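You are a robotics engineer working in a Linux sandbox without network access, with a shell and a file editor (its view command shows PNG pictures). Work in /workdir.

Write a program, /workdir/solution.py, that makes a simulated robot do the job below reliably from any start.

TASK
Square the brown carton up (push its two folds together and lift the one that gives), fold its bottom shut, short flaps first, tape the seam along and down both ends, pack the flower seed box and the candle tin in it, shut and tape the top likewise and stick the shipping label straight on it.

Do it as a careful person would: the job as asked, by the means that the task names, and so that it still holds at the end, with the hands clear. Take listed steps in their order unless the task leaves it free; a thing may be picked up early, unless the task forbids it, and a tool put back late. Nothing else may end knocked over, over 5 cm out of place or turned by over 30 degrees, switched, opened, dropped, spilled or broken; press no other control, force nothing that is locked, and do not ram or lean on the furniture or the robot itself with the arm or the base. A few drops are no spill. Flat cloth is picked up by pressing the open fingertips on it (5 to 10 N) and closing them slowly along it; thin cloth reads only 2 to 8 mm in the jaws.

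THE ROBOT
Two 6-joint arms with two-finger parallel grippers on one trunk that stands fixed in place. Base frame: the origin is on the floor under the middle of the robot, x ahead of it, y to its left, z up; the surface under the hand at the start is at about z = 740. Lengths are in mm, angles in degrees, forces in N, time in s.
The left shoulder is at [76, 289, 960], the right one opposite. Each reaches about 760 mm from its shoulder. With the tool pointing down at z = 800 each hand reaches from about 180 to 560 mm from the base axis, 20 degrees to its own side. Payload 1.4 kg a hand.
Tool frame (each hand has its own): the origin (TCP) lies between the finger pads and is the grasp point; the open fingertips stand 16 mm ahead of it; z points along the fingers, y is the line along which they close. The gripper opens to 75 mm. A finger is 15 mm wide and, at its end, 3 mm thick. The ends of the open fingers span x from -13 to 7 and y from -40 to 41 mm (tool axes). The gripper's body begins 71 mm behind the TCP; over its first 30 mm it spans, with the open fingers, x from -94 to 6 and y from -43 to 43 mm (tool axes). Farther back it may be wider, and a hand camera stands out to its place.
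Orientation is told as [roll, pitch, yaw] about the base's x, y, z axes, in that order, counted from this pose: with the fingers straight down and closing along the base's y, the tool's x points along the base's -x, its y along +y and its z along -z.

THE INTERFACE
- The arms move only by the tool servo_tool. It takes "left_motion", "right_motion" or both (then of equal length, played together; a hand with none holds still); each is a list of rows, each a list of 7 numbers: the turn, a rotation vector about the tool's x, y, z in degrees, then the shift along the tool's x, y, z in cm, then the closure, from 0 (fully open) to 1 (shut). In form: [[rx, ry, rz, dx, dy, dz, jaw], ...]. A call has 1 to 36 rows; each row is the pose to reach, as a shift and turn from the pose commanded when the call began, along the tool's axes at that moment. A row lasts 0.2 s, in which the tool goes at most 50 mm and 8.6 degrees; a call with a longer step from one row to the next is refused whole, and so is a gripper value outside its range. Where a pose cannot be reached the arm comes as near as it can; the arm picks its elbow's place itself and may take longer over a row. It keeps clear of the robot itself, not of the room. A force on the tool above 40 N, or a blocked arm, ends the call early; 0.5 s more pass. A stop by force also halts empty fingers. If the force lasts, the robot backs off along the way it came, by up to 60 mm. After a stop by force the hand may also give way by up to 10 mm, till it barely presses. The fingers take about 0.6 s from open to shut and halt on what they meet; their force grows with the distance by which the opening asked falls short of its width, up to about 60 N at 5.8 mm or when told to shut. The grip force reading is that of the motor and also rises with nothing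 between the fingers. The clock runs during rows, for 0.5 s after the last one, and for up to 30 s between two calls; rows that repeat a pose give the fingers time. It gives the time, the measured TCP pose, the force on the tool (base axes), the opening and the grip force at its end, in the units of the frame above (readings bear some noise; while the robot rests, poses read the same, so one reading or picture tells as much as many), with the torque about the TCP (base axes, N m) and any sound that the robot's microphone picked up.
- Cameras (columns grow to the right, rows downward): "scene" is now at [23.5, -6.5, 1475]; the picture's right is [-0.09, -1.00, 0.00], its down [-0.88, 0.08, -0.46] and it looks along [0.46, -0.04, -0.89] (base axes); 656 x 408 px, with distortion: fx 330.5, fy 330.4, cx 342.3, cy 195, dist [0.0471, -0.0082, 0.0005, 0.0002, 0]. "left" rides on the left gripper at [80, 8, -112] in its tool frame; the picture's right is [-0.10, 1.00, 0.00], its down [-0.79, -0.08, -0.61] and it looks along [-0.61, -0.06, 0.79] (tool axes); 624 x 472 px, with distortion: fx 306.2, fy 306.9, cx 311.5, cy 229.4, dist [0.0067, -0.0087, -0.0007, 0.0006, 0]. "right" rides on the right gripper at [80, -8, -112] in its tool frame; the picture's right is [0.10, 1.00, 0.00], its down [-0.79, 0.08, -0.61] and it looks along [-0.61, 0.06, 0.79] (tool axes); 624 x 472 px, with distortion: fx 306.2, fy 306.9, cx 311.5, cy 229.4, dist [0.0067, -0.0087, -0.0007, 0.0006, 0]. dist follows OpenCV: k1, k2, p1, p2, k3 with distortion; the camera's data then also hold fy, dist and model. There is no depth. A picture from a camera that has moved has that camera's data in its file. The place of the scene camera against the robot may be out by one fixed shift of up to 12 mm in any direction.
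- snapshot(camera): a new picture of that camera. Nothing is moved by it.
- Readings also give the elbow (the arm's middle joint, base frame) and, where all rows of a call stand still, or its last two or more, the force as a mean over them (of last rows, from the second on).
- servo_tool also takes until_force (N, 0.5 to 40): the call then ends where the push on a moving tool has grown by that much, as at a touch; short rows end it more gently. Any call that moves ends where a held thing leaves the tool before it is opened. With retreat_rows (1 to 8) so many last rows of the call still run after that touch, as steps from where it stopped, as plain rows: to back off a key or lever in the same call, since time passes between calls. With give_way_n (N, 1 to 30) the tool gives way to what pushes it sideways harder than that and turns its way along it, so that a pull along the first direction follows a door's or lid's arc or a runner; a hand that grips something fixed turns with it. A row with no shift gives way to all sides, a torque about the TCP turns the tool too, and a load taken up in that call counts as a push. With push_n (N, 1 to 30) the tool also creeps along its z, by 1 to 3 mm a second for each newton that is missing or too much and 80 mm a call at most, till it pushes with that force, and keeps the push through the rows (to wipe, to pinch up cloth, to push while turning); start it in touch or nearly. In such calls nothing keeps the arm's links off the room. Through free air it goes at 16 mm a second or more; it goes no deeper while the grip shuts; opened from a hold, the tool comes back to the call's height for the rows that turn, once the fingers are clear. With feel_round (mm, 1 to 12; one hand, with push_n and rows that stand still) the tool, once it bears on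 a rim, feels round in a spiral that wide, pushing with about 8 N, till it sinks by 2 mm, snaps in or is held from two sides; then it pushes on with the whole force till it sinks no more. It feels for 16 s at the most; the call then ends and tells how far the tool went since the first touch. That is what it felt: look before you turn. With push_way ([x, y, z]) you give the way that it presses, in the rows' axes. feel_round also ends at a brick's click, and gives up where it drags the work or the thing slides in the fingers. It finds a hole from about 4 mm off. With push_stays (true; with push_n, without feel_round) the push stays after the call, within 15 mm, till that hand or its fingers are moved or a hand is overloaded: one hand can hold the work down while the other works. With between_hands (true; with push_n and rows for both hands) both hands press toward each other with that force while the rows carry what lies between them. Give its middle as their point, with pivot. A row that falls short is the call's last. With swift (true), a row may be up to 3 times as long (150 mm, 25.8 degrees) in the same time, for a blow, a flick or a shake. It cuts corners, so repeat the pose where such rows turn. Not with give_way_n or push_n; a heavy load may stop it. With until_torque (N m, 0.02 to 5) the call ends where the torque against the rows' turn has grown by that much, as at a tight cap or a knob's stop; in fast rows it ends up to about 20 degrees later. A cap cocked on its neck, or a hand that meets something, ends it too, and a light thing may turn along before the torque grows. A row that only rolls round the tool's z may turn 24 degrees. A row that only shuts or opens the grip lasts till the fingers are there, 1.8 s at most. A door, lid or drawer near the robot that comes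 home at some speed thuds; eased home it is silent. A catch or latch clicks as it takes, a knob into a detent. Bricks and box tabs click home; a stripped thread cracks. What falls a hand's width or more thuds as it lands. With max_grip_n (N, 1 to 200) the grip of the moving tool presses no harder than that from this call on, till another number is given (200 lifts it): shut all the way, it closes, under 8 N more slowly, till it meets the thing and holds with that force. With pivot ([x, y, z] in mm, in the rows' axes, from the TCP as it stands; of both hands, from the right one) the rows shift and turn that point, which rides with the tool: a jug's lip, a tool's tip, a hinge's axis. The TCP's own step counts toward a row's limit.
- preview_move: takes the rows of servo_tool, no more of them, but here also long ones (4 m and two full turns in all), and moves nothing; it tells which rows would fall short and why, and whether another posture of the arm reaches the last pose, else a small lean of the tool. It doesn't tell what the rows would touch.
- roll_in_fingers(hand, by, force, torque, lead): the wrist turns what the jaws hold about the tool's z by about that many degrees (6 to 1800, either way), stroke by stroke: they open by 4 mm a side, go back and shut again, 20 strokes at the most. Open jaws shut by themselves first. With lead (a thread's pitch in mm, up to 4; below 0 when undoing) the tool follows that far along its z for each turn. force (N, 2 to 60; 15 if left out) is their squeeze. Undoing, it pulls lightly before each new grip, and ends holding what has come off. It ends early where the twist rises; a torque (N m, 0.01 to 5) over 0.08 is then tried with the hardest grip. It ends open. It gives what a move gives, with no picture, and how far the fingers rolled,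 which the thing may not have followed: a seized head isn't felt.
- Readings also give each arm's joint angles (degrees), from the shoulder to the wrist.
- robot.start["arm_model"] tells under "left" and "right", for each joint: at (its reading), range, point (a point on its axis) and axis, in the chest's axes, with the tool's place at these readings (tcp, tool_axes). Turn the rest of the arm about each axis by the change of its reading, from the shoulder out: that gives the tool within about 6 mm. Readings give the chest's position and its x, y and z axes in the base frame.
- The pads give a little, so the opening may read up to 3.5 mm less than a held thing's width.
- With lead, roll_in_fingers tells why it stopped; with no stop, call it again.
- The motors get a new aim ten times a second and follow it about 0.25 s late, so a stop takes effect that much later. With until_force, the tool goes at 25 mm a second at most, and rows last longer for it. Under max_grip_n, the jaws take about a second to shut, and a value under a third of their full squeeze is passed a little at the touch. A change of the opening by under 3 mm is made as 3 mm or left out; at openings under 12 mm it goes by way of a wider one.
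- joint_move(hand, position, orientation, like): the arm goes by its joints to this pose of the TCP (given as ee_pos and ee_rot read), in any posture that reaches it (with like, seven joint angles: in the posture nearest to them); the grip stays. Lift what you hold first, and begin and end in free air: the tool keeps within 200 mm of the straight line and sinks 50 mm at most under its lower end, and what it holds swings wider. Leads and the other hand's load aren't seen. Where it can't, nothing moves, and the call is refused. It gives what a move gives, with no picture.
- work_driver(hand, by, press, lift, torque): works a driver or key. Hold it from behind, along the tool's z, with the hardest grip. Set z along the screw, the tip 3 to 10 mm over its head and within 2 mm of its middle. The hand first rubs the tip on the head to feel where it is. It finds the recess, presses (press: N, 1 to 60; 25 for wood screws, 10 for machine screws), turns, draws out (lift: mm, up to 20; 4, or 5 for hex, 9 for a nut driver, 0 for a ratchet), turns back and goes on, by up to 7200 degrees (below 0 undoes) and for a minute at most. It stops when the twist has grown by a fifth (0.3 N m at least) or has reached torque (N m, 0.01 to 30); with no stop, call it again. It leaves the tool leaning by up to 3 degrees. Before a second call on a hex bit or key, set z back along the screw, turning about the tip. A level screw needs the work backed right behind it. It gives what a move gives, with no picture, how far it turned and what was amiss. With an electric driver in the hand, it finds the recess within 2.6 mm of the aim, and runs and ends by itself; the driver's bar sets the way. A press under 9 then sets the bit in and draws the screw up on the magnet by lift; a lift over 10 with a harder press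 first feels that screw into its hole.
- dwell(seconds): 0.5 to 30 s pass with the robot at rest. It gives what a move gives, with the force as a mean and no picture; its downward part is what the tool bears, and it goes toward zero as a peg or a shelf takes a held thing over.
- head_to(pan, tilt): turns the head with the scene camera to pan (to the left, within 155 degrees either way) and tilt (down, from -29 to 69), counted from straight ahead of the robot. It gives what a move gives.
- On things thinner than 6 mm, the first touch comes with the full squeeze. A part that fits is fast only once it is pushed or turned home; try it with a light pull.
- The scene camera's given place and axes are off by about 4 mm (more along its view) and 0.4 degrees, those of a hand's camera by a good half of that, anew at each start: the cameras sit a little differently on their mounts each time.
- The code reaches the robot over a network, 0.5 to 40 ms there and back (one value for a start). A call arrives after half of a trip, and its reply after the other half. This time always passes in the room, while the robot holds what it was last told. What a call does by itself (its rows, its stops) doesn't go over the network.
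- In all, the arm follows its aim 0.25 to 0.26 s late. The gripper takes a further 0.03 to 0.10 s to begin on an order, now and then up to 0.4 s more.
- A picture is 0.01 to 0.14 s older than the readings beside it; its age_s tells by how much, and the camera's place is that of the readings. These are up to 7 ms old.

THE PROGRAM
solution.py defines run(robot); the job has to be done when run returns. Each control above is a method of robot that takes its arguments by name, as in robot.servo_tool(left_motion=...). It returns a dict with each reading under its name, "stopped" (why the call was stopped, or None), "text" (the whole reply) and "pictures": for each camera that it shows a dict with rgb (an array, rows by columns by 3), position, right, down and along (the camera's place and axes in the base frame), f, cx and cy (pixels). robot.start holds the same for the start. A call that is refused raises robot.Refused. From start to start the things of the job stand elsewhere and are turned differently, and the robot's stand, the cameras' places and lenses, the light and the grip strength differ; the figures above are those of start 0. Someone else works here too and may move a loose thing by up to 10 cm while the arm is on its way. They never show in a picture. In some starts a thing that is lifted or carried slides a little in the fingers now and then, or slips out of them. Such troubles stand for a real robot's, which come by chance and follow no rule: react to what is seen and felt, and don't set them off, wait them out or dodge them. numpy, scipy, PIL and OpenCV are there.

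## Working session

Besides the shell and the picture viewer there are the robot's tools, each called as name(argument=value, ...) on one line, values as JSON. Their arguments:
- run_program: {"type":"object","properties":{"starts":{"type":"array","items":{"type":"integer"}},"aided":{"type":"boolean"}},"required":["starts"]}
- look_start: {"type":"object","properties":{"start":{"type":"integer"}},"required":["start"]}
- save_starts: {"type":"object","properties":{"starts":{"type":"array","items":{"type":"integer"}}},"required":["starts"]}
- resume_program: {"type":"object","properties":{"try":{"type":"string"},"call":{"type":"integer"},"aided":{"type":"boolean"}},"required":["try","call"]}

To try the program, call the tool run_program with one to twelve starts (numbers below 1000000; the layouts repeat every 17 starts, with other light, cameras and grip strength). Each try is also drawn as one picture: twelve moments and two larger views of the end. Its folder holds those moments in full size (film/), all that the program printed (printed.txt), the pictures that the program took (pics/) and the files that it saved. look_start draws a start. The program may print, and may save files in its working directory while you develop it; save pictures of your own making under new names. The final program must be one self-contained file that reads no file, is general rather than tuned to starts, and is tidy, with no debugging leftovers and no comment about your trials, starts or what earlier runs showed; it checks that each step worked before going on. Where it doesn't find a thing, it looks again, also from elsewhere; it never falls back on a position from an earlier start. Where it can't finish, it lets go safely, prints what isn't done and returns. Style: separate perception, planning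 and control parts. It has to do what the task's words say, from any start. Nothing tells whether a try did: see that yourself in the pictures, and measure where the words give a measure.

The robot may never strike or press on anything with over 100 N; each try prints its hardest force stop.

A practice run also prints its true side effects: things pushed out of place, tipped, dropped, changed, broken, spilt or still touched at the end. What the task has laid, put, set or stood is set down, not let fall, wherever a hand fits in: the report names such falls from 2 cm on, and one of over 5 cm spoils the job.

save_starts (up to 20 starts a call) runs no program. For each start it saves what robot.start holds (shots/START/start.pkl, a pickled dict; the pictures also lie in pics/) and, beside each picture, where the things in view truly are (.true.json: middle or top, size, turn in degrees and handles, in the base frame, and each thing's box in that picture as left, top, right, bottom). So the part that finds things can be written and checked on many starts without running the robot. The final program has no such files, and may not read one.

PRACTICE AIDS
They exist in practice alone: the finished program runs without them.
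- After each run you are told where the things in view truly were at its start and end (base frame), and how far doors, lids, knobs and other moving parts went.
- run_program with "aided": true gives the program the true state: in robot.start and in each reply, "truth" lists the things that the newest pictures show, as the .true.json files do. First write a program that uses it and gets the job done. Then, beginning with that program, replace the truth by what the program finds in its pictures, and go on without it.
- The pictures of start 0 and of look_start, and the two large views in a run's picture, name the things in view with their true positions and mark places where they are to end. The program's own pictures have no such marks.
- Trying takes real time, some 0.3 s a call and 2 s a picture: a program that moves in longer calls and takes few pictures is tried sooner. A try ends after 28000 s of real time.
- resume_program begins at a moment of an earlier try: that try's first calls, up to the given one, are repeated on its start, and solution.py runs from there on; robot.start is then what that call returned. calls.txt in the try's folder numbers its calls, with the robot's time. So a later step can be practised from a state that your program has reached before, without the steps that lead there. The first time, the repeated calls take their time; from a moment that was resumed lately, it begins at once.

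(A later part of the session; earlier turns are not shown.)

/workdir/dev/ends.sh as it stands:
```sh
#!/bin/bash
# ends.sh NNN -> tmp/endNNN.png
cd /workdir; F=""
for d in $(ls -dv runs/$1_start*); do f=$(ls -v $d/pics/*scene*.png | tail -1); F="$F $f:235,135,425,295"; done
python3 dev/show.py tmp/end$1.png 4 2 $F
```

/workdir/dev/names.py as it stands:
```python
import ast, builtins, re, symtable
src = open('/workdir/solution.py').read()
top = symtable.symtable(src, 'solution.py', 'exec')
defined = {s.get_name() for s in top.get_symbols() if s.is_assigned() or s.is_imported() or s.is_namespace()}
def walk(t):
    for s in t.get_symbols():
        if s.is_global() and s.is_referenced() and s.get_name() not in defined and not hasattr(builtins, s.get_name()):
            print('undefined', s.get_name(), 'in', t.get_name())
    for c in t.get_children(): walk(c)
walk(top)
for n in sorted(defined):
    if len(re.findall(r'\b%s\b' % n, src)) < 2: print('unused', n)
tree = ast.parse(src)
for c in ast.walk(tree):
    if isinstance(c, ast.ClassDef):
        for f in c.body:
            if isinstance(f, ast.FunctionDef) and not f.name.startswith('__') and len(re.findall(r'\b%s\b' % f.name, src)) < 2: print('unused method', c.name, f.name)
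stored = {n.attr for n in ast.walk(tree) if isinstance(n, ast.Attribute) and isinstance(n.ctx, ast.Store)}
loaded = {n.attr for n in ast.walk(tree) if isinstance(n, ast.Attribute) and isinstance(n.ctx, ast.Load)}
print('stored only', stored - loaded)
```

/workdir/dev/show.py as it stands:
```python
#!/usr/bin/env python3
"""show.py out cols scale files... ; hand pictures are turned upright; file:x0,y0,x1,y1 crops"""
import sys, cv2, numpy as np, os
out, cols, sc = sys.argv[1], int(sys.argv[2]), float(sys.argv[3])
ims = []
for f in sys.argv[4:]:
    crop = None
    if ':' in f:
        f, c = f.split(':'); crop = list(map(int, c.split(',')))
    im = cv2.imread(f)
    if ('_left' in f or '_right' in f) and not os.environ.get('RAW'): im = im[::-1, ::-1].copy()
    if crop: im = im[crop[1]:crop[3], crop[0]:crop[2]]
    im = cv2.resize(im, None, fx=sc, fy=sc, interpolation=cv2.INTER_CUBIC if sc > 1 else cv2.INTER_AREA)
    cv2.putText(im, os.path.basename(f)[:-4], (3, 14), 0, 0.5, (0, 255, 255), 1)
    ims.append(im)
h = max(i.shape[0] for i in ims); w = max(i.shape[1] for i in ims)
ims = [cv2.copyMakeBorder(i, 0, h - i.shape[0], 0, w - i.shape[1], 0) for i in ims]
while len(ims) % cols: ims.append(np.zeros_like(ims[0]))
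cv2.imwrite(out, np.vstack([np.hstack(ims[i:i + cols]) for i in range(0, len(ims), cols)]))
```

View /workdir/runs/159_start223/film.png

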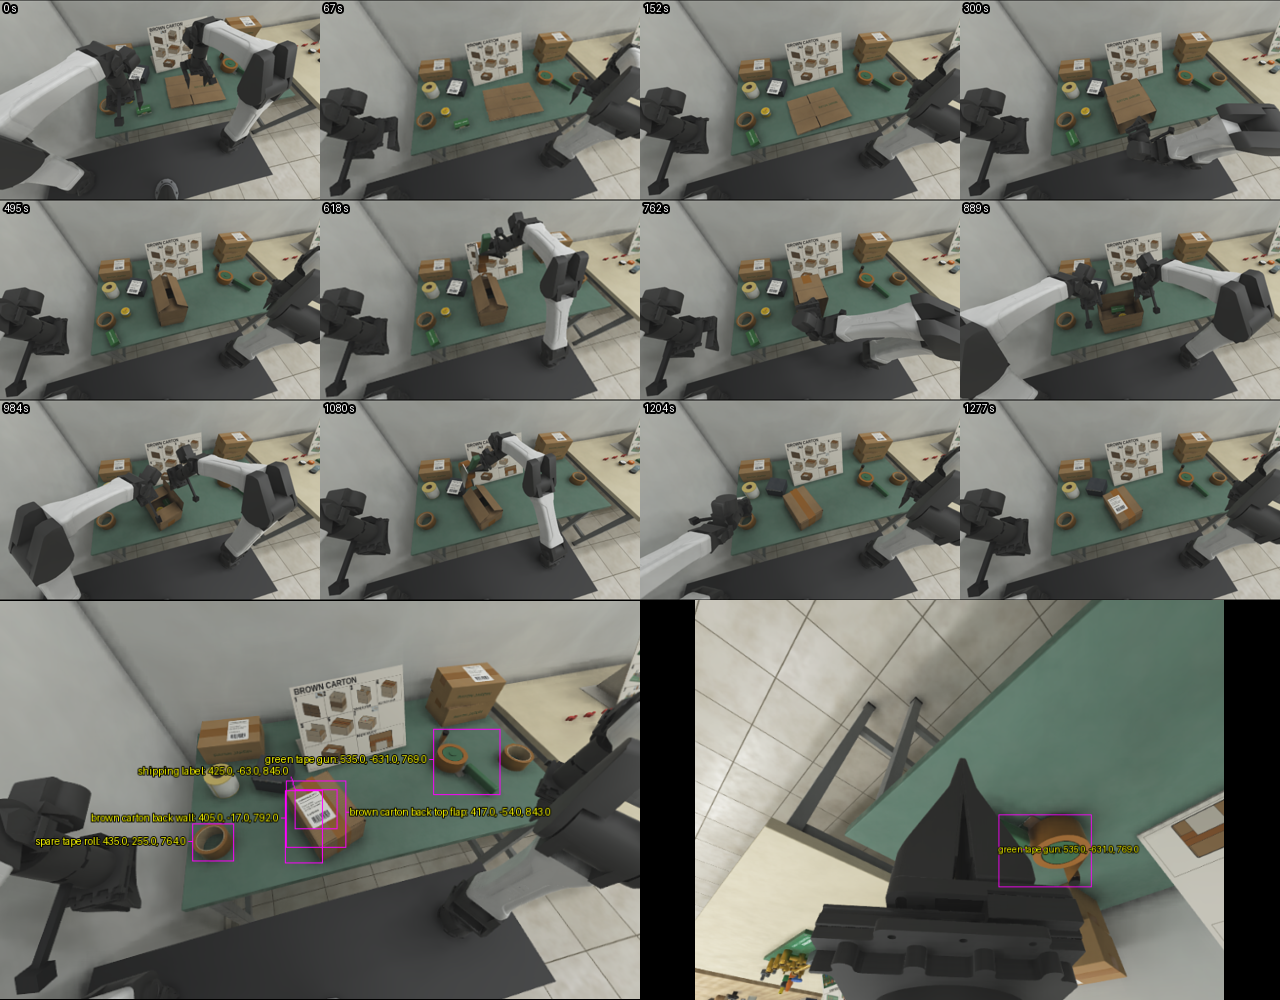

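run_program(starts=[232,233,234,235,236,237,238,239,240,241])

```text
start 232: the program ran to its end; ended at 1221 s after 1264 calls; force stops 0; side effects: none; picture: runs/160_start232/film.png
truly, at the start (base frame, mm): brown carton middle [413.0, -253.0, 742.0], turned -72.0 degrees; flower seed box middle [419.0, -30.0, 760.0], turned -161.0 degrees; brown carton inside top [371.0, -267.0, 818.0], turned -72.0 degrees; candle tin middle [368.0, 119.0, 761.0], turned -63.0 degrees; shipping label middle [528.0, 145.0, 815.0], turned -112.0 degrees; brown carton front bottom flap middle [329.0, -281.0, 742.0], turned to 0.0 degrees (shut 90.0, open 0.0); brown carton left bottom flap middle [321.0, -247.0, 748.0], turned to 0.0 degrees (shut 90.0, open 0.0); brown carton left wall middle [402.0, -220.0, 748.0], turned to 2.0 degrees (shut 90.0, open 0.0); brown carton back bottom flap middle [376.0, -424.0, 751.0], turned to 0.0 degrees (shut 90.0, open 0.0); brown carton back wall middle [460.0, -395.0, 751.0], turned to 178.0 degrees (shut 90.0, open 0.0); brown carton front top flap middle [497.0, -225.0, 742.0], turned to 0.0 degrees (shut 90.0, open 0.0); brown carton left top flap middle [482.0, -193.0, 748.0], turned to 0.0 degrees (shut 90.0, open 0.0); spare tape roll middle [435.0, 305.0, 764.0], turned -90.0 degrees; brown carton back top flap middle [545.0, -367.0, 751.0], turned to 0.0 degrees (shut 90.0, open 0.0); green tape gun middle [575.0, -595.0, 769.0], turned 12.0 degrees; label feeder middle [552.0, 136.0, 777.0], turned -112.0 degrees
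truly, at the end (base frame, mm): brown carton middle [452.0, -182.0, 792.0], turned -166.0 degrees; shipping label middle [428.0, -82.0, 845.0], turned -77.0 degrees; spare tape roll middle [435.0, 305.0, 764.0], turned -90.0 degrees; brown carton back wall middle [407.0, -35.0, 792.0], turned to 92.6 degrees (shut 90.0, open 0.0); label feeder middle [552.0, 136.0, 777.0], turned -112.0 degrees; brown carton right wall middle [321.0, -136.0, 792.0], turned to 87.4 degrees (shut 90.0, open 0.0); brown carton right top flap middle [358.0, -125.0, 839.0], turned to 90.0 degrees (shut 90.0, open 0.0)
truly, parts that move: brown carton front bottom flap turns from 90 (shut) to 0 (open) degrees: 0 at the start, -2.1 to 90.3 on the way, 90 at the end; brown carton left bottom flap turns from 90 (shut) to 0 (open) degrees: 0 at the start, 0 to 147.1 on the way, 89.7 at the end; brown carton left wall turns from 90 (shut) to 0 (open) degrees: 2 at the start, 2 to 135 on the way, 87.4 at the end; brown carton back bottom flap turns from 90 (shut) to 0 (open) degrees: 0 at the start, -14.6 to 90.3 on the way, 90.1 at the end; brown carton back wall turns from 90 (shut) to 0 (open) degrees: 178 at the start, 45 to 178 on the way, 92.6 at the end; brown carton front top flap turns from 90 (shut) to 0 (open) degrees: 0 at the start, -1.5 to 90.3 on the way, 90.2 at the end; brown carton left top flap turns from 90 (shut) to 0 (open) degrees: 0 at the start, 0 to 145.6 on the way, 90 at the end; brown carton back top flap turns from 90 (shut) to 0 (open) degrees: 0 at the start, -0.8 to 90.3 on the way, 90.3 at the end
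done

start 233: the program ran to its end; ended at 1219 s after 1239 calls; force stops 0; side effects: none; picture: runs/160_start233/film.png
truly, at the start (base frame, mm): brown carton middle [445.0, -132.0, 742.0], turned -78.0 degrees; flower seed box middle [276.0, 130.0, 760.0], turned 114.0 degrees; brown carton inside top [402.0, -142.0, 818.0], turned -78.0 degrees; candle tin middle [300.0, 231.0, 761.0], turned -129.0 degrees; shipping label middle [593.0, 71.0, 815.0], turned -86.0 degrees; brown carton left bottom flap middle [355.0, -116.0, 748.0], turned to 0.0 degrees (shut 90.0, open 0.0); brown carton front bottom flap middle [359.0, -151.0, 742.0], turned to 0.0 degrees (shut 90.0, open 0.0); brown carton left wall middle [438.0, -98.0, 748.0], turned to 2.0 degrees (shut 90.0, open 0.0); spare tape roll middle [385.0, 355.0, 764.0], turned -90.0 degrees; brown carton back bottom flap middle [391.0, -298.0, 751.0], turned to 0.0 degrees (shut 90.0, open 0.0); brown carton back wall middle [477.0, -279.0, 751.0], turned to 178.0 degrees (shut 90.0, open 0.0); brown carton left top flap middle [521.0, -80.0, 748.0], turned to 0.0 degrees (shut 90.0, open 0.0); brown carton front top flap middle [532.0, -113.0, 742.0], turned to 0.0 degrees (shut 90.0, open 0.0); label feeder middle [619.0, 72.0, 777.0], turned -86.0 degrees; brown carton back top flap middle [564.0, -260.0, 751.0], turned to 0.0 degrees (shut 90.0, open 0.0); spare printer roll middle [605.0, 325.0, 780.0], turned -90.0 degrees
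truly, at the end (base frame, mm): shipping label middle [428.0, -82.0, 845.0], turned -78.0 degrees; spare tape roll middle [385.0, 355.0, 764.0], turned -90.0 degrees; green tape gun middle [479.0, -537.0, 769.0], turned 15.0 degrees; spare tape roll middle [465.0, -755.0, 764.0], turned -90.0 degrees; brown carton back wall middle [410.0, -38.0, 792.0], turned to 92.6 degrees (shut 90.0, open 0.0); brown carton right wall middle [322.0, -138.0, 792.0], turned to 87.4 degrees (shut 90.0, open 0.0); brown carton right top flap middle [358.0, -128.0, 839.0], turned to 90.0 degrees (shut 90.0, open 0.0); spare printer roll middle [605.0, 325.0, 780.0], turned -90.0 degrees
truly, parts that move: brown carton left bottom flap turns from 90 (shut) to 0 (open) degrees: 0 at the start, 0 to 142.5 on the way, 89.7 at the end; brown carton front bottom flap turns from 90 (shut) to 0 (open) degrees: 0 at the start, -0.7 to 90.3 on the way, 90 at the end; brown carton left wall turns from 90 (shut) to 0 (open) degrees: 2 at the start, 2 to 135 on the way, 87.4 at the end; brown carton back bottom flap turns from 90 (shut) to 0 (open) degrees: 0 at the start, -13.5 to 90.3 on the way, 90 at the end; brown carton back wall turns from 90 (shut) to 0 (open) degrees: 178 at the start, 45 to 178 on the way, 92.6 at the end; brown carton left top flap turns from 90 (shut) to 0 (open) degrees: 0 at the start, 0 to 149.1 on the way, 90.6 at the end; brown carton front top flap turns from 90 (shut) to 0 (open) degrees: 0 at the start, -1.1 to 90.4 on the way, 90.3 at the end; brown carton back top flap turns from 90 (shut) to 0 (open) degrees: 0 at the start, -4.2 to 90.3 on the way, 90.3 at the end
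trouble: stopped in row 5 (right hand): the held thing left the tool
done

start 234: the program ran to its end; ended at 1253 s after 1290 calls; force stops 0; side effects: none; picture: runs/160_start234/film.png
truly, at the start (base frame, mm): brown carton middle [389.0, -217.0, 742.0], turned -100.0 degrees; flower seed box middle [335.0, -7.0, 760.0], turned 78.0 degrees; brown carton inside top [345.0, -209.0, 818.0], turned -100.0 degrees; candle tin middle [301.0, 100.0, 761.0], turned -118.0 degrees; shipping label middle [536.0, 24.0, 815.0], turned -104.0 degrees; brown carton back wall middle [362.0, -364.0, 751.0], turned to 178.0 degrees (shut 90.0, open 0.0); brown carton back bottom flap middle [275.0, -348.0, 751.0], turned to 0.0 degrees (shut 90.0, open 0.0); brown carton front bottom flap middle [301.0, -201.0, 742.0], turned to 0.0 degrees (shut 90.0, open 0.0); brown carton left wall middle [395.0, -182.0, 748.0], turned to 2.0 degrees (shut 90.0, open 0.0); brown carton back top flap middle [450.0, -380.0, 751.0], turned to 0.0 degrees (shut 90.0, open 0.0); brown carton left bottom flap middle [312.0, -167.0, 748.0], turned to 0.0 degrees (shut 90.0, open 0.0); brown carton front top flap middle [476.0, -232.0, 742.0], turned to 0.0 degrees (shut 90.0, open 0.0); brown carton left top flap middle [479.0, -197.0, 748.0], turned to 0.0 degrees (shut 90.0, open 0.0); spare tape roll middle [385.0, 255.0, 764.0], turned -90.0 degrees; leaflet middle [674.0, -318.0, 873.0], turned -101.0 degrees; label feeder middle [561.0, 18.0, 777.0], turned -104.0 degrees
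truly, at the end (base frame, mm): brown carton middle [456.0, -232.0, 792.0], turned -171.0 degrees; shipping label middle [442.0, -126.0, 845.0], turned -82.0 degrees; spare tape roll middle [385.0, 255.0, 764.0], turned -90.0 degrees; green tape gun middle [476.0, -664.0, 769.0], turned -11.0 degrees; brown carton right wall middle [332.0, -174.0, 792.0], turned to 88.1 degrees (shut 90.0, open 0.0); brown carton right top flap middle [369.0, -167.0, 839.0], turned to 90.0 degrees (shut 90.0, open 0.0); brown carton front top flap middle [450.0, -194.0, 843.0], turned to 90.2 degrees (shut 90.0, open 0.0)
truly, parts that move: brown carton back wall turns from 90 (shut) to 0 (open) degrees: 178 at the start, 45 to 178 on the way, 91.9 at the end; brown carton back bottom flap turns from 90 (shut) to 0 (open) degrees: 0 at the start, -14.4 to 90.3 on the way, 90 at the end; brown carton front bottom flap turns from 90 (shut) to 0 (open) degrees: 0 at the start, -0.5 to 90.3 on the way, 90 at the end; brown carton left wall turns from 90 (shut) to 0 (open) degrees: 2 at the start, 2 to 135 on the way, 88.1 at the end; brown carton back top flap turns from 90 (shut) to 0 (open) degrees: 0 at the start, -5 to 90.3 on the way, 90.3 at the end; brown carton left bottom flap turns from 90 (shut) to 0 (open) degrees: 0 at the start, 0 to 146.1 on the way, 89.7 at the end; brown carton front top flap turns from 90 (shut) to 0 (open) degrees: 0 at the start, -3.8 to 90.3 on the way, 90.2 at the end; brown carton left top flap turns from 90 (shut) to 0 (open) degrees: 0 at the start, 0 to 147.6 on the way, 90 at the end
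done

start 235: the program ran to its end; ended at 1366 s after 1408 calls; force stops 0; side effects: none; picture: runs/160_start235/film.png
truly, at the start (base frame, mm): flower seed box middle [502.0, 65.0, 760.0], turned -51.0 degrees; brown carton inside top [506.0, -318.0, 818.0], turned -115.0 degrees; candle tin middle [425.0, -84.0, 761.0], turned -43.0 degrees; shipping label middle [657.0, 19.0, 815.0], turned -95.0 degrees; brown carton front bottom flap middle [466.0, -300.0, 742.0], turned to 0.0 degrees (shut 90.0, open 0.0); brown carton left bottom flap middle [484.0, -270.0, 748.0], turned to 0.0 degrees (shut 90.0, open 0.0); brown carton back bottom flap middle [404.0, -436.0, 751.0], turned to 0.0 degrees (shut 90.0, open 0.0); brown carton right bottom flap middle [393.0, -470.0, 744.0], turned to -0.0 degrees (shut 90.0, open 0.0); brown carton left wall middle [561.0, -305.0, 748.0], turned to 2.0 degrees (shut 90.0, open 0.0); brown carton back wall middle [484.0, -473.0, 751.0], turned to 178.0 degrees (shut 90.0, open 0.0); brown carton left top flap middle [639.0, -340.0, 748.0], turned to 0.0 degrees (shut 90.0, open 0.0); brown carton front top flap middle [628.0, -374.0, 742.0], turned to 0.0 degrees (shut 90.0, open 0.0); brown carton back top flap middle [565.0, -510.0, 751.0], turned to 0.0 degrees (shut 90.0, open 0.0); spare tape roll middle [485.0, 255.0, 764.0], turned -90.0 degrees; label feeder middle [683.0, 17.0, 777.0], turned -95.0 degrees
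truly, at the end (base frame, mm): brown carton middle [452.0, -250.0, 792.0], turned -166.0 degrees; shipping label middle [426.0, -143.0, 845.0], turned -76.0 degrees; spare tape roll middle [485.0, 255.0, 764.0], turned -90.0 degrees; brown carton right wall middle [323.0, -202.0, 792.0], turned to 87.9 degrees (shut 90.0, open 0.0); brown carton right top flap middle [359.0, -192.0, 839.0], turned to 90.0 degrees (shut 90.0, open 0.0); brown carton front top flap middle [443.0, -213.0, 843.0], turned to 90.3 degrees (shut 90.0, open 0.0)
truly, parts that move: brown carton front bottom flap turns from 90 (shut) to 0 (open) degrees: 0 at the start, -1 to 90.3 on the way, 90 at the end; brown carton left bottom flap turns from 90 (shut) to 0 (open) degrees: 0 at the start, 0 to 143.9 on the way, 89.7 at the end; brown carton back bottom flap turns from 90 (shut) to 0 (open) degrees: 0 at the start, -14.1 to 90.3 on the way, 90 at the end; brown carton right bottom flap turns from 90 (shut) to 0 (open) degrees: -0 at the start, -0 to 144.7 on the way, 89.8 at the end; brown carton left wall turns from 90 (shut) to 0 (open) degrees: 2 at the start, 2 to 135 on the way, 87.9 at the end; brown carton back wall turns from 90 (shut) to 0 (open) degrees: 178 at the start, 45 to 178 on the way, 92.1 at the end; brown carton left top flap turns from 90 (shut) to 0 (open) degrees: 0 at the start, 0 to 144.5 on the way, 90 at the end; brown carton front top flap turns from 90 (shut) to 0 (open) degrees: 0 at the start, -4.7 to 90.3 on the way, 90.3 at the end
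done

start 236: the program ran to its end; ended at 1201 s after 1249 calls; force stops 0; side effects: none; picture: runs/160_start236/film.png
truly, at the start (base frame, mm): brown carton middle [369.0, -47.0, 742.0], turned -66.0 degrees; flower seed box middle [374.0, 279.0, 760.0], turned -20.0 degrees; brown carton inside top [329.0, -65.0, 818.0], turned -66.0 degrees; candle tin middle [447.0, 159.0, 761.0], turned -176.0 degrees; shipping label middle [537.0, 191.0, 815.0], turned -100.0 degrees; brown carton left bottom flap middle [277.0, -50.0, 748.0], turned to 0.0 degrees (shut 90.0, open 0.0); brown carton front bottom flap middle [288.0, -83.0, 742.0], turned to 0.0 degrees (shut 90.0, open 0.0); brown carton left wall middle [355.0, -15.0, 748.0], turned to 2.0 degrees (shut 90.0, open 0.0); spare tape roll middle [385.0, 405.0, 764.0], turned -90.0 degrees; label feeder middle [563.0, 187.0, 777.0], turned -100.0 degrees; brown carton left top flap middle [432.0, 20.0, 748.0], turned to 0.0 degrees (shut 90.0, open 0.0); brown carton back bottom flap middle [350.0, -220.0, 751.0], turned to 0.0 degrees (shut 90.0, open 0.0); brown carton front top flap middle [450.0, -10.0, 742.0], turned to 0.0 degrees (shut 90.0, open 0.0); brown carton back wall middle [431.0, -183.0, 751.0], turned to 178.0 degrees (shut 90.0, open 0.0); spare printer roll middle [605.0, 375.0, 780.0], turned -90.0 degrees; brown carton back top flap middle [512.0, -147.0, 751.0], turned to 0.0 degrees (shut 90.0, open 0.0)
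truly, at the end (base frame, mm): shipping label middle [427.0, -79.0, 845.0], turned -77.0 degrees; spare tape roll middle [385.0, 405.0, 764.0], turned -90.0 degrees; green tape gun middle [466.0, -531.0, 769.0], turned -11.0 degrees; spare tape roll middle [465.0, -705.0, 764.0], turned -90.0 degrees; label feeder middle [563.0, 187.0, 777.0], turned -100.0 degrees; brown carton back wall middle [405.0, -32.0, 792.0], turned to 92.6 degrees (shut 90.0, open 0.0); brown carton right wall middle [316.0, -131.0, 792.0], turned to 87.4 degrees (shut 90.0, open 0.0); brown carton back top flap middle [414.0, -69.0, 843.0], turned to 90.3 degrees (shut 90.0, open 0.0)
truly, parts that move: brown carton left bottom flap turns from 90 (shut) to 0 (open) degrees: 0 at the start, 0 to 142.5 on the way, 89.7 at the end; brown carton front bottom flap turns from 90 (shut) to 0 (open) degrees: 0 at the start, -0.7 to 90.3 on the way, 90 at the end; brown carton left wall turns from 90 (shut) to 0 (open) degrees: 2 at the start, 2 to 135 on the way, 87.4 at the end; brown carton left top flap turns from 90 (shut) to 0 (open) degrees: 0 at the start, 0 to 146.7 on the way, 90.1 at the end; brown carton back bottom flap turns from 90 (shut) to 0 (open) degrees: 0 at the start, -13.6 to 90.3 on the way, 90 at the end; brown carton front top flap turns from 90 (shut) to 0 (open) degrees: 0 at the start, -2.4 to 90.4 on the way, 90.2 at the end; brown carton back wall turns from 90 (shut) to 0 (open) degrees: 178 at the start, 45 to 178 on the way, 92.6 at the end; brown carton back top flap turns from 90 (shut) to 0 (open) degrees: 0 at the start, -0.8 to 90.3 on the way, 90.3 at the end
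done

start 237: the program ran to its end; ended at 1248 s after 1264 calls; force stops 0; side effects: none; picture: runs/160_start237/film.png
truly, at the start (base frame, mm): brown carton middle [395.0, -209.0, 742.0], turned -89.0 degrees; flower seed box middle [259.0, -55.0, 760.0], turned -117.0 degrees; brown carton inside top [351.0, -210.0, 818.0], turned -89.0 degrees; candle tin middle [320.0, 46.0, 761.0], turned 178.0 degrees; shipping label middle [542.0, 20.0, 815.0], turned -58.0 degrees; brown carton back bottom flap middle [309.0, -360.0, 751.0], turned to 0.0 degrees (shut 90.0, open 0.0); brown carton left bottom flap middle [310.0, -175.0, 748.0], turned to 0.0 degrees (shut 90.0, open 0.0); brown carton front bottom flap middle [306.0, -211.0, 742.0], turned to 0.0 degrees (shut 90.0, open 0.0); brown carton back wall middle [397.0, -359.0, 751.0], turned to 178.0 degrees (shut 90.0, open 0.0); spare tape roll middle [335.0, 255.0, 764.0], turned -90.0 degrees; brown carton left wall middle [395.0, -174.0, 748.0], turned to 2.0 degrees (shut 90.0, open 0.0); brown carton back top flap middle [486.0, -358.0, 751.0], turned to 0.0 degrees (shut 90.0, open 0.0); label feeder middle [564.0, 34.0, 777.0], turned -58.0 degrees; brown carton front top flap middle [484.0, -208.0, 742.0], turned to 0.0 degrees (shut 90.0, open 0.0); brown carton left top flap middle [480.0, -173.0, 748.0], turned to 0.0 degrees (shut 90.0, open 0.0); leaflet middle [642.0, -290.0, 873.0], turned -96.0 degrees
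truly, at the end (base frame, mm): brown carton middle [441.0, -242.0, 792.0], turned -172.0 degrees; candle tin middle [410.0, -148.0, 766.0], turned -142.0 degrees; shipping label middle [439.0, -190.0, 845.0], turned -81.0 degrees; spare tape roll middle [335.0, 255.0, 764.0], turned -90.0 degrees; green tape gun middle [437.0, -634.0, 769.0], turned -4.0 degrees; brown carton right top flap middle [354.0, -174.0, 839.0], turned to 90.0 degrees (shut 90.0, open 0.0); brown carton right wall middle [317.0, -181.0, 792.0], turned to 87.4 degrees (shut 90.0, open 0.0); spare printer roll middle [555.0, 225.0, 780.0], turned -90.0 degrees; brown carton front top flap middle [436.0, -204.0, 843.0], turned to 90.3 degrees (shut 90.0, open 0.0)
truly, parts that move: brown carton back bottom flap turns from 90 (shut) to 0 (open) degrees: 0 at the start, -12.8 to 90.3 on the way, 90.2 at the end; brown carton left bottom flap turns from 90 (shut) to 0 (open) degrees: 0 at the start, 0 to 151 on the way, 89.7 at the end; brown carton front bottom flap turns from 90 (shut) to 0 (open) degrees: 0 at the start, -1.4 to 90.4 on the way, 90 at the end; brown carton back wall turns from 90 (shut) to 0 (open) degrees: 178 at the start, 45 to 178 on the way, 92.6 at the end; brown carton left wall turns from 90 (shut) to 0 (open) degrees: 2 at the start, 2 to 135 on the way, 87.4 at the end; brown carton back top flap turns from 90 (shut) to 0 (open) degrees: 0 at the start, -5.1 to 90.3 on the way, 90.2 at the end; brown carton front top flap turns from 90 (shut) to 0 (open) degrees: 0 at the start, -1.2 to 90.3 on the way, 90.3 at the end; brown carton left top flap turns from 90 (shut) to 0 (open) degrees: 0 at the start, 0 to 148.4 on the way, 90 at the end
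done

start 238: the program ran to its end; ended at 1227 s after 1234 calls; force stops 0; side effects: none; picture: runs/160_start238/film.png
truly, at the start (base frame, mm): brown carton middle [381.0, -168.0, 742.0], turned -89.0 degrees; flower seed box middle [248.0, -14.0, 760.0], turned 103.0 degrees; brown carton inside top [337.0, -169.0, 818.0], turned -89.0 degrees; candle tin middle [320.0, 88.0, 761.0], turned -126.0 degrees; shipping label middle [522.0, 143.0, 815.0], turned -114.0 degrees; brown carton left wall middle [381.0, -133.0, 748.0], turned to 2.0 degrees (shut 90.0, open 0.0); brown carton left bottom flap middle [296.0, -135.0, 748.0], turned to 0.0 degrees (shut 90.0, open 0.0); brown carton front bottom flap middle [292.0, -170.0, 742.0], turned to 0.0 degrees (shut 90.0, open 0.0); brown carton left top flap middle [466.0, -132.0, 748.0], turned to 0.0 degrees (shut 90.0, open 0.0); brown carton front top flap middle [470.0, -167.0, 742.0], turned to 0.0 degrees (shut 90.0, open 0.0); brown carton back wall middle [384.0, -318.0, 751.0], turned to 178.0 degrees (shut 90.0, open 0.0); brown carton back bottom flap middle [295.0, -320.0, 751.0], turned to 0.0 degrees (shut 90.0, open 0.0); brown carton back top flap middle [473.0, -317.0, 751.0], turned to 0.0 degrees (shut 90.0, open 0.0); label feeder middle [546.0, 132.0, 777.0], turned -114.0 degrees; spare tape roll middle [335.0, 405.0, 764.0], turned -90.0 degrees; green tape gun middle [359.0, -524.0, 769.0], turned 16.0 degrees
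truly, at the end (base frame, mm): brown carton middle [460.0, -181.0, 792.0], turned -167.0 degrees; shipping label middle [432.0, -81.0, 845.0], turned -77.0 degrees; green tape gun middle [358.0, -526.0, 769.0], turned 16.0 degrees; spare tape roll middle [335.0, 405.0, 764.0], turned -90.0 degrees; spare tape roll middle [415.0, -705.0, 764.0], turned -90.0 degrees; spare printer roll middle [555.0, 375.0, 780.0], turned -90.0 degrees; label feeder middle [546.0, 132.0, 777.0], turned -114.0 degrees; brown carton back wall middle [419.0, -33.0, 792.0], turned to 92.0 degrees (shut 90.0, open 0.0)
truly, parts that move: brown carton left wall turns from 90 (shut) to 0 (open) degrees: 2 at the start, 2 to 135 on the way, 88 at the end; brown carton left bottom flap turns from 90 (shut) to 0 (open) degrees: 0 at the start, 0 to 146.2 on the way, 89.7 at the end; brown carton front bottom flap turns from 90 (shut) to 0 (open) degrees: 0 at the start, -0.6 to 90.3 on the way, 90 at the end; brown carton left top flap turns from 90 (shut) to 0 (open) degrees: 0 at the start, 0 to 146.5 on the way, 90 at the end; brown carton front top flap turns from 90 (shut) to 0 (open) degrees: 0 at the start, -2.5 to 90.3 on the way, 90.2 at the end; brown carton back wall turns from 90 (shut) to 0 (open) degrees: 178 at the start, 45 to 178 on the way, 92 at the end; brown carton back bottom flap turns from 90 (shut) to 0 (open) degrees: 0 at the start, -12.5 to 90.3 on the way, 90 at the end; brown carton back top flap turns from 90 (shut) to 0 (open) degrees: 0 at the start, -5.5 to 90.3 on the way, 90.3 at the end
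trouble: the flower seed box has been moved
done

start 239: the program ran to its end; ended at 1221 s after 1250 calls; force stops 0; side effects: none; picture: runs/160_start239/film.png
truly, at the start (base frame, mm): brown carton middle [474.0, -265.0, 742.0], turned -75.0 degrees; flower seed box middle [502.0, -58.0, 760.0], turned -146.0 degrees; brown carton inside top [431.0, -277.0, 818.0], turned -75.0 degrees; candle tin middle [560.0, 66.0, 761.0], turned 85.0 degrees; brown carton left bottom flap middle [383.0, -254.0, 748.0], turned to 0.0 degrees (shut 90.0, open 0.0); brown carton front bottom flap middle [389.0, -289.0, 742.0], turned to 0.0 degrees (shut 90.0, open 0.0); brown carton left wall middle [465.0, -231.0, 748.0], turned to 2.0 degrees (shut 90.0, open 0.0); brown carton back bottom flap middle [428.0, -433.0, 751.0], turned to 0.0 degrees (shut 90.0, open 0.0); spare tape roll middle [485.0, 255.0, 764.0], turned -90.0 degrees; brown carton back wall middle [514.0, -410.0, 751.0], turned to 178.0 degrees (shut 90.0, open 0.0); brown carton left top flap middle [547.0, -209.0, 748.0], turned to 0.0 degrees (shut 90.0, open 0.0); brown carton front top flap middle [560.0, -242.0, 742.0], turned to 0.0 degrees (shut 90.0, open 0.0); brown carton back top flap middle [600.0, -386.0, 751.0], turned to 0.0 degrees (shut 90.0, open 0.0)
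truly, at the end (base frame, mm): shipping label middle [424.0, -78.0, 845.0], turned -77.0 degrees; spare tape roll middle [485.0, 255.0, 764.0], turned -90.0 degrees; green tape gun middle [515.0, -597.0, 769.0], turned 10.0 degrees; brown carton back wall middle [408.0, -33.0, 792.0], turned to 92.6 degrees (shut 90.0, open 0.0); brown carton right wall middle [319.0, -132.0, 792.0], turned to 87.4 degrees (shut 90.0, open 0.0)
truly, parts that move: brown carton left bottom flap turns from 90 (shut) to 0 (open) degrees: 0 at the start, 0 to 142.8 on the way, 89.7 at the end; brown carton front bottom flap turns from 90 (shut) to 0 (open) degrees: 0 at the start, -1 to 90.3 on the way, 90 at the end; brown carton left wall turns from 90 (shut) to 0 (open) degrees: 2 at the start, 2 to 135 on the way, 87.4 at the end; brown carton back bottom flap turns from 90 (shut) to 0 (open) degrees: 0 at the start, -14.6 to 90.3 on the way, 90 at the end; brown carton back wall turns from 90 (shut) to 0 (open) degrees: 178 at the start, 45 to 178 on the way, 92.6 at the end; brown carton left top flap turns from 90 (shut) to 0 (open) degrees: 0 at the start, 0 to 146.2 on the way, 90 at the end; brown carton front top flap turns from 90 (shut) to 0 (open) degrees: 0 at the start, -2 to 90.4 on the way, 90.2 at the end; brown carton back top flap turns from 90 (shut) to 0 (open) degrees: 0 at the start, -0.9 to 90.3 on the way, 90.3 at the end
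done

start 240: the program ran to its end; ended at 1253 s after 1275 calls; force stops 0; side effects: none; picture: runs/160_start240/film.png
truly, at the start (base frame, mm): brown carton middle [465.0, -229.0, 742.0], turned -93.0 degrees; flower seed box middle [363.0, 52.0, 760.0], turned -86.0 degrees; brown carton inside top [421.0, -227.0, 818.0], turned -93.0 degrees; candle tin middle [465.0, 140.0, 761.0], turned -118.0 degrees; shipping label middle [617.0, 58.0, 815.0], turned -114.0 degrees; brown carton left bottom flap middle [382.0, -190.0, 748.0], turned to 0.0 degrees (shut 90.0, open 0.0); brown carton front bottom flap middle [377.0, -225.0, 742.0], turned to 0.0 degrees (shut 90.0, open 0.0); brown carton back bottom flap middle [370.0, -375.0, 751.0], turned to 0.0 degrees (shut 90.0, open 0.0); brown carton left wall middle [467.0, -194.0, 748.0], turned to 2.0 degrees (shut 90.0, open 0.0); brown carton back wall middle [459.0, -379.0, 751.0], turned to 178.0 degrees (shut 90.0, open 0.0); brown carton left top flap middle [552.0, -198.0, 748.0], turned to 0.0 degrees (shut 90.0, open 0.0); brown carton front top flap middle [554.0, -233.0, 742.0], turned to 0.0 degrees (shut 90.0, open 0.0); spare tape roll middle [435.0, 255.0, 764.0], turned -90.0 degrees; brown carton back top flap middle [548.0, -383.0, 751.0], turned to 0.0 degrees (shut 90.0, open 0.0); label feeder middle [641.0, 48.0, 777.0], turned -114.0 degrees
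truly, at the end (base frame, mm): brown carton middle [459.0, -182.0, 792.0], turned -167.0 degrees; shipping label middle [434.0, -77.0, 845.0], turned -77.0 degrees; spare tape roll middle [435.0, 255.0, 764.0], turned -90.0 degrees; green tape gun middle [530.0, -628.0, 769.0], turned 15.0 degrees; brown carton back wall middle [422.0, -33.0, 792.0], turned to 91.4 degrees (shut 90.0, open 0.0)
truly, parts that move: brown carton left bottom flap turns from 90 (shut) to 0 (open) degrees: 0 at the start, 0 to 145.7 on the way, 89.7 at the end; brown carton front bottom flap turns from 90 (shut) to 0 (open) degrees: 0 at the start, -1 to 90.3 on the way, 90 at the end; brown carton back bottom flap turns from 90 (shut) to 0 (open) degrees: 0 at the start, -11.5 to 90.3 on the way, 90 at the end; brown carton left wall turns from 90 (shut) to 0 (open) degrees: 2 at the start, 2 to 135 on the way, 88.6 at the end; brown carton back wall turns from 90 (shut) to 0 (open) degrees: 178 at the start, 45 to 178 on the way, 91.4 at the end; brown carton left top flap turns from 90 (shut) to 0 (open) degrees: 0 at the start, 0 to 146.4 on the way, 90 at the end; brown carton front top flap turns from 90 (shut) to 0 (open) degrees: 0 at the start, -3.3 to 90.3 on the way, 90.2 at the end; brown carton back top flap turns from 90 (shut) to 0 (open) degrees: 0 at the start, -0.7 to 90.3 on the way, 90.3 at the end
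trouble: the flower seed box has been moved
done

start 241: the program ran to its end; ended at 1269 s after 1341 calls; force stops 0; side effects: none; picture: runs/160_start241/film.png
truly, at the start (base frame, mm): brown carton middle [471.0, -235.0, 742.0], turned -85.0 degrees; flower seed box middle [350.0, -44.0, 760.0], turned -15.0 degrees; brown carton inside top [427.0, -239.0, 818.0], turned -85.0 degrees; candle tin middle [468.0, 21.0, 761.0], turned -20.0 degrees; shipping label middle [577.0, -19.0, 815.0], turned -89.0 degrees; spare tape roll middle [385.0, 305.0, 764.0], turned -90.0 degrees; brown carton left bottom flap middle [383.0, -208.0, 748.0], turned to 0.0 degrees (shut 90.0, open 0.0); brown carton front bottom flap middle [383.0, -243.0, 742.0], turned to 0.0 degrees (shut 90.0, open 0.0); brown carton back bottom flap middle [396.0, -392.0, 751.0], turned to 0.0 degrees (shut 90.0, open 0.0); brown carton left wall middle [468.0, -200.0, 748.0], turned to 2.0 degrees (shut 90.0, open 0.0); brown carton back wall middle [485.0, -384.0, 751.0], turned to 178.0 degrees (shut 90.0, open 0.0); brown carton left top flap middle [553.0, -192.0, 748.0], turned to 0.0 degrees (shut 90.0, open 0.0); brown carton front top flap middle [560.0, -227.0, 742.0], turned to 0.0 degrees (shut 90.0, open 0.0); spare printer roll middle [605.0, 275.0, 780.0], turned -90.0 degrees; brown carton back top flap middle [573.0, -376.0, 751.0], turned to 0.0 degrees (shut 90.0, open 0.0); label feeder middle [603.0, -19.0, 777.0], turned -89.0 degrees
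truly, at the end (base frame, mm): brown carton middle [471.0, -261.0, 792.0], turned -175.0 degrees; shipping label middle [462.0, -155.0, 845.0], turned -85.0 degrees; spare tape roll middle [385.0, 305.0, 764.0], turned -90.0 degrees; green tape gun middle [495.0, -631.0, 769.0], turned 4.0 degrees; brown carton right top flap middle [389.0, -190.0, 839.0], turned to 90.0 degrees (shut 90.0, open 0.0); brown carton right wall middle [351.0, -194.0, 792.0], turned to 88.7 degrees (shut 90.0, open 0.0); brown carton front top flap middle [467.0, -223.0, 843.0], turned to 90.3 degrees (shut 90.0, open 0.0)
truly, parts that move: brown carton left bottom flap turns from 90 (shut) to 0 (open) degrees: 0 at the start, 0 to 147.7 on the way, 89.7 at the end; brown carton front bottom flap turns from 90 (shut) to 0 (open) degrees: 0 at the start, -0.4 to 90.3 on the way, 90.1 at the end; brown carton back bottom flap turns from 90 (shut) to 0 (open) degrees: 0 at the start, -13 to 90.3 on the way, 90 at the end; brown carton left wall turns from 90 (shut) to 0 (open) degrees: 2 at the start, 2 to 135 on the way, 88.7 at the end; brown carton back wall turns from 90 (shut) to 0 (open) degrees: 178 at the start, 45 to 178 on the way, 91.3 at the end; brown carton left top flap turns from 90 (shut) to 0 (open) degrees: 0 at the start, 0 to 145.4 on the way, 90 at the end; brown carton front top flap turns from 90 (shut) to 0 (open) degrees: 0 at the start, -3.7 to 90.3 on the way, 90.3 at the end; brown carton back top flap turns from 90 (shut) to 0 (open) degrees: 0 at the start, -6.8 to 90.3 on the way, 90.3 at the end
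done
```

```bash
cd /workdir && dev/ends.sh 160; grep -n -i "left the tool\|stopped" runs/160_start233/calls.txt | head; head -5 runs/160_start233/calls.txt; cmp solution.py tmp/final_159.py && echo same; python3 dev/names.py; awk 'length > 140' solution.py | wc -l; grep -n "open(\|truth\|pickle\|np.load\|imread\|imwrite\|\.save(" solution.py; grep -n "^import\|^from" solution.py; grep -n "print(" solution.py; grep -n -i "start [0-9]\|trial\|earlier run\|layout\|debug\|TODO" solution.py
```

```text
1 1.3 s head_to
2 1.3 s preview_move
3 4.7 s servo_tool
4 4.7 s preview_move
5 6.8 s servo_tool
same
stored only set()
0
6:import copy
7:import math
8:import re
9:from collections import deque
10:from contextlib import suppress
11:from functools import cached_property
12:from itertools import product
14:import cv2
15:import numpy as np
16:from scipy import ndimage
17:from scipy.optimize import least_squares, minimize
18:from scipy.spatial.transform import Rotation
3037:            print('the label is not straight')
3067:                print('trouble:', trouble)
3074:                        print('trouble:', more)
3085:            print('not done:', '; '.join(name for name, _ in steps[i:]))
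3087:    print('done' if job.gun_stowed else 'done, but the tape gun is not back in its place')
```

View /workdir/tmp/end160.png

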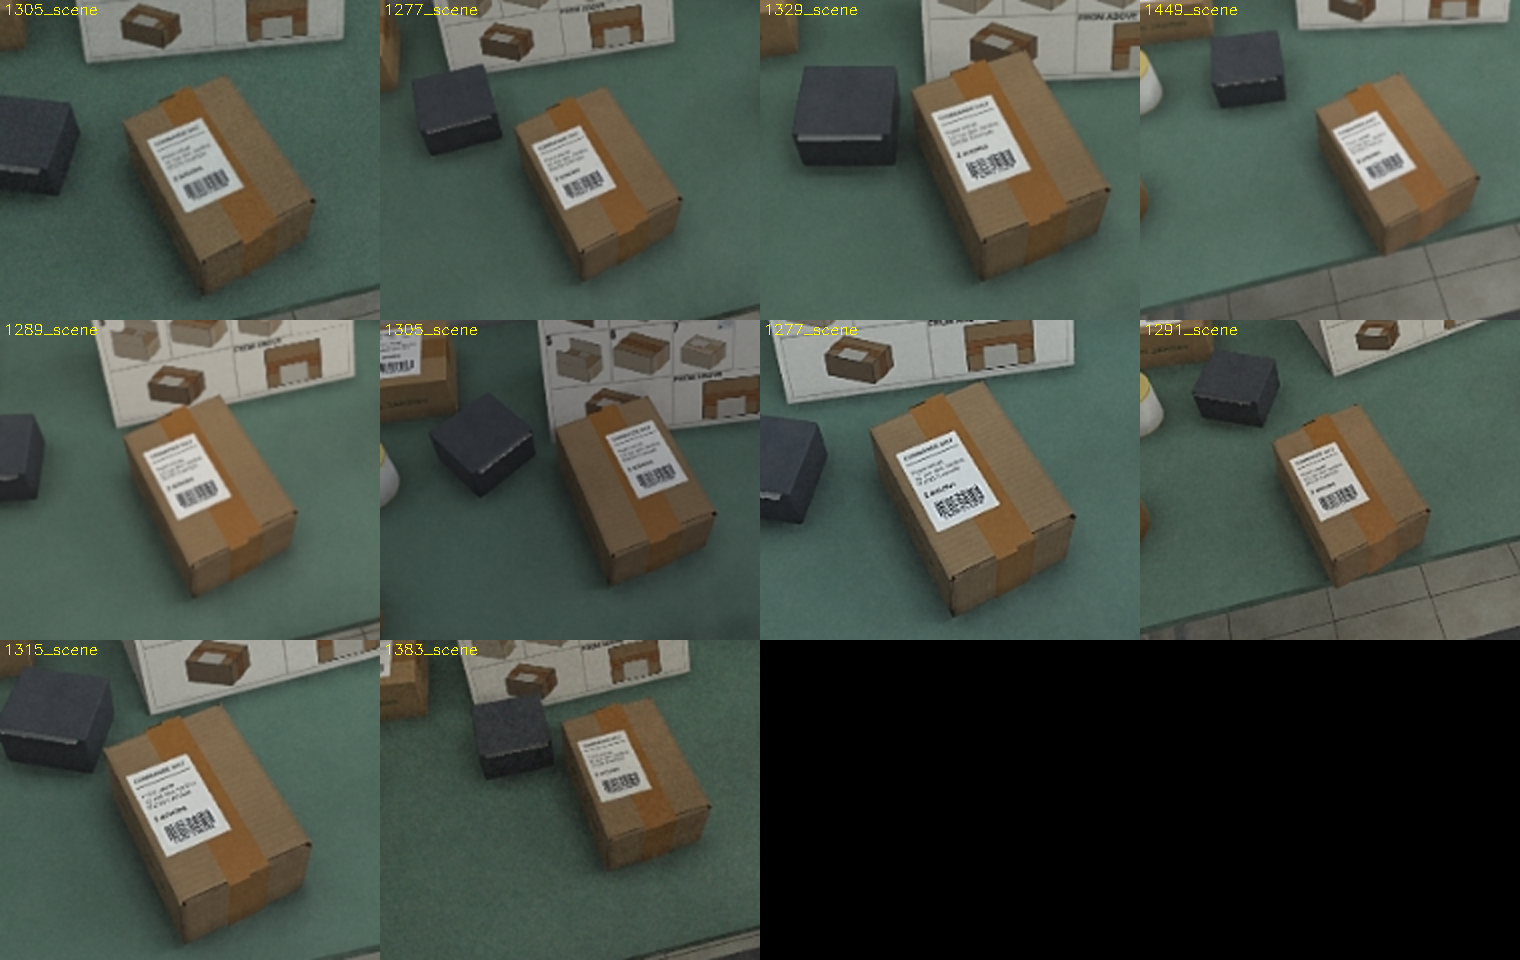

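View /workdir/runs/160_start233/film.png

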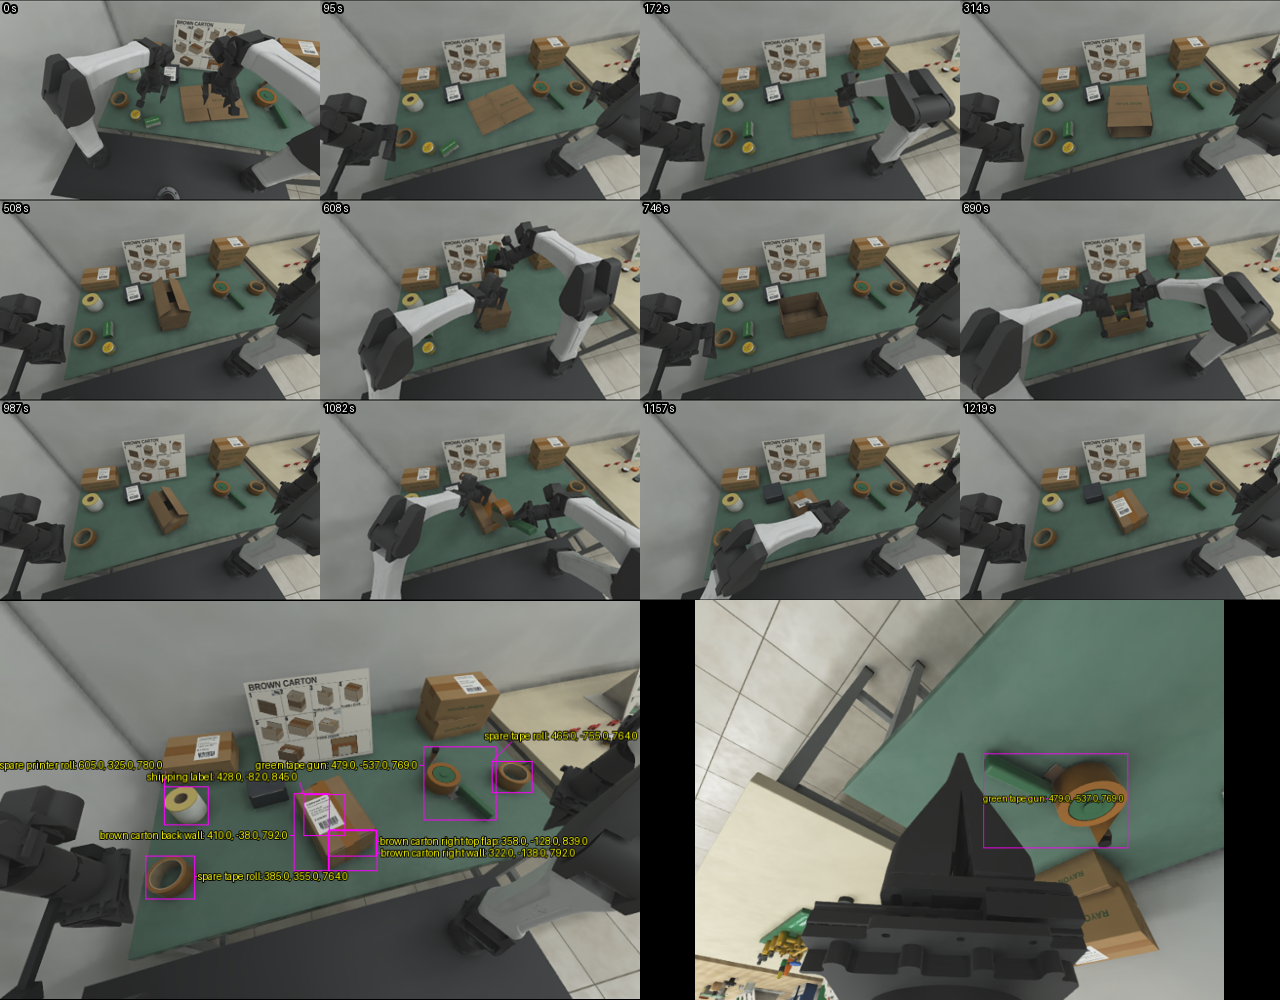

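```bash
cd /workdir && sed -n 3040,3087p solution.py; grep -n "has been moved" solution.py; grep -n "    def \|^def \|^class " solution.py | sed -n '/class Job/,$p'
```

```text
    # Getting out of trouble.

    def withdraw(self):
        """Lifts the hands clear of the work and sets down what they hold."""
        rig = self.rig
        for hand, arm in rig.arm.items():
            if hand in self.holding and (arm.width < 8 or not arm.gripping):
                for item in self.items:
                    item.fallen |= item is self.holding[hand][0]
                self.release(hand, OPENING)
            if apart(arm.pose, self.rest[hand]) > 60:
                arm.goal, arm.push, arm.trim = arm.pose, np.zeros(3), np.zeros(6)
                keep = hand in self.holding or self.rest[hand] is not PARK[hand]
                rig.move({hand: arm.pose}, rows=4, gaps=None if keep else {hand: max(arm.gap, min(arm.width + 12, OPENING))})
                rig.move({hand: shift(0, 0, 50) @ arm.goal @ shift(0, 0, -30)}, 15)
        for hand, (item, _) in list(self.holding.items()):
            self.put_down(hand) if item else self.put_gun_back()
        self.view = None
        self.park()

    def attempt(self, step):
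        troubles = 0
        for _ in range(20):
            try:
                if step():
                    return True
            except Trouble as trouble:
                print('trouble:', trouble)
                troubles += 1
                for _ in range(3):
                    try:
                        self.withdraw()
                        break
                    except Trouble as more:
                        print('trouble:', more)
                if troubles > 4:
                    break
        return False


def run(robot):
    job = Job(robot)
    steps = job.steps()
    for i, (_, step) in enumerate(steps):
        if not job.attempt(step):
            print('not done:', '; '.join(name for name, _ in steps[i:]))
            return
    print('done' if job.gun_stowed else 'done, but the tape gun is not back in its place')
2291:            raise Trouble('the carton has been moved')
2304:        raise Trouble(f'the {name} has been moved')
2314:            raise Trouble(f'the {name} has been moved')
2352:            raise Trouble('the carton has been moved')
2170:class Job:
2177:    def __init__(self, robot):
2188:    def steps(self):
2203:    def tall(self):
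2206:    def carton_blocks(self):
2217:    def in_transit(self):
2220:    def fixtures(self):
2223:    def loose_blocks(self, but=None):
2226:    def at_table(self, but=None):
2229:    def go(self, hand, goal, gap=None, gentle=False):
2237:    def park(self, *hands):
2243:    def overview(self):
2249:    def find(self, name, finder, least=0.45):
2264:    def fit_carton(self, view, state):
2271:    def observe(self, *states):
2275:        def finder(view):
2283:    def confirm(self, within=16):
2293:    def approach(self, hand, name, shape, frame, ready, gap):
2306:    def reach_for(self, hand, name, shape, frame, ready, grip, gap):
2323:    def survey(self):
2329:    def find_surroundings(self):
2338:    def calibrate(self):
2362:    def plan_places(self):
2376:    def find_item(self, item):
2380:    def packing_block(self):
2384:    def best_grip(self, hand, item, leans, rolls):
2396:    def packing_grip(self, item, least):
2401:    def pick(self, hand, item, grip, gap):
2411:    def release(self, hand, gap):
2416:    def free_spot(self, hand, item, grip):
2433:    def put_down(self, hand):
2445:    def best_hand(self, item):
2451:    def move_item(self, item):
2461:    def set_aside(self, item):
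2469:    def in_carton(self, frame):
2472:    def pack(self, item):
2503:    def ready_to_square(self, frame):
2507:    def fetch(self):
2514:    def drag_flat(self, start, height):
2519:        def at(frame, z):
2541:    def square(self):
2565:    def come_before_flap(self, way, gap):
2573:    def tip_up(self, place, far, height):
2590:    def leave_flap(self, hand):
2595:    def invert(self):
2606:    def leans(self):
2610:    def relocate(self, place, within=22):
2623:    def lead(self, place):
2636:    def draw(self, hand, way):
2643:    def slide(self, goal):
2659:    def bend(self, fold, **roles):
2683:    def fold(self, short, upright, leans):
2707:    def fold_end(self, upright):
2725:    def gun_stop(self):
2729:    def round_gun(self):
2732:    def gun_ease(self, frames):
2735:    def gun_way(self):
2741:    def handy_near(self, gun):
2747:    def drag_gun(self, goal, shape):
2766:    def roll_gun_over(self):
2782:    def topple_gun(self, side):
2789:    def right_gun(self):
2812:    def fetch_gun(self):
2821:    def grip_gun(self, hand, grip, shape):
2828:    def take_gun(self):
2841:    def set_gun_down(self, frame):
2850:    def carry_gun(self, way):
2858:    def put_gun_back(self):
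2864:    def stow_gun(self):
2873:    def placed_for_tape(self, upright):
2880:    def tape_end(self, upright):
2906:    def tumble(self):
2923:    def way_up(self):
2931:    def stands(self, state):
2934:    def turn_over(self):
2947:    def room_for_label(self):
2951:        def worth(aside):
2959:    def take_label(self):
2985:    def label_gone(self, hand):
2989:    def dab(self, hand, label, meanwhile=lambda: None):
3004:    def lay_label(self):
3011:        def let_go():
3024:    def label(self):
3042:    def withdraw(self):
3060:    def attempt(self, step):
3080:def run(robot):
```

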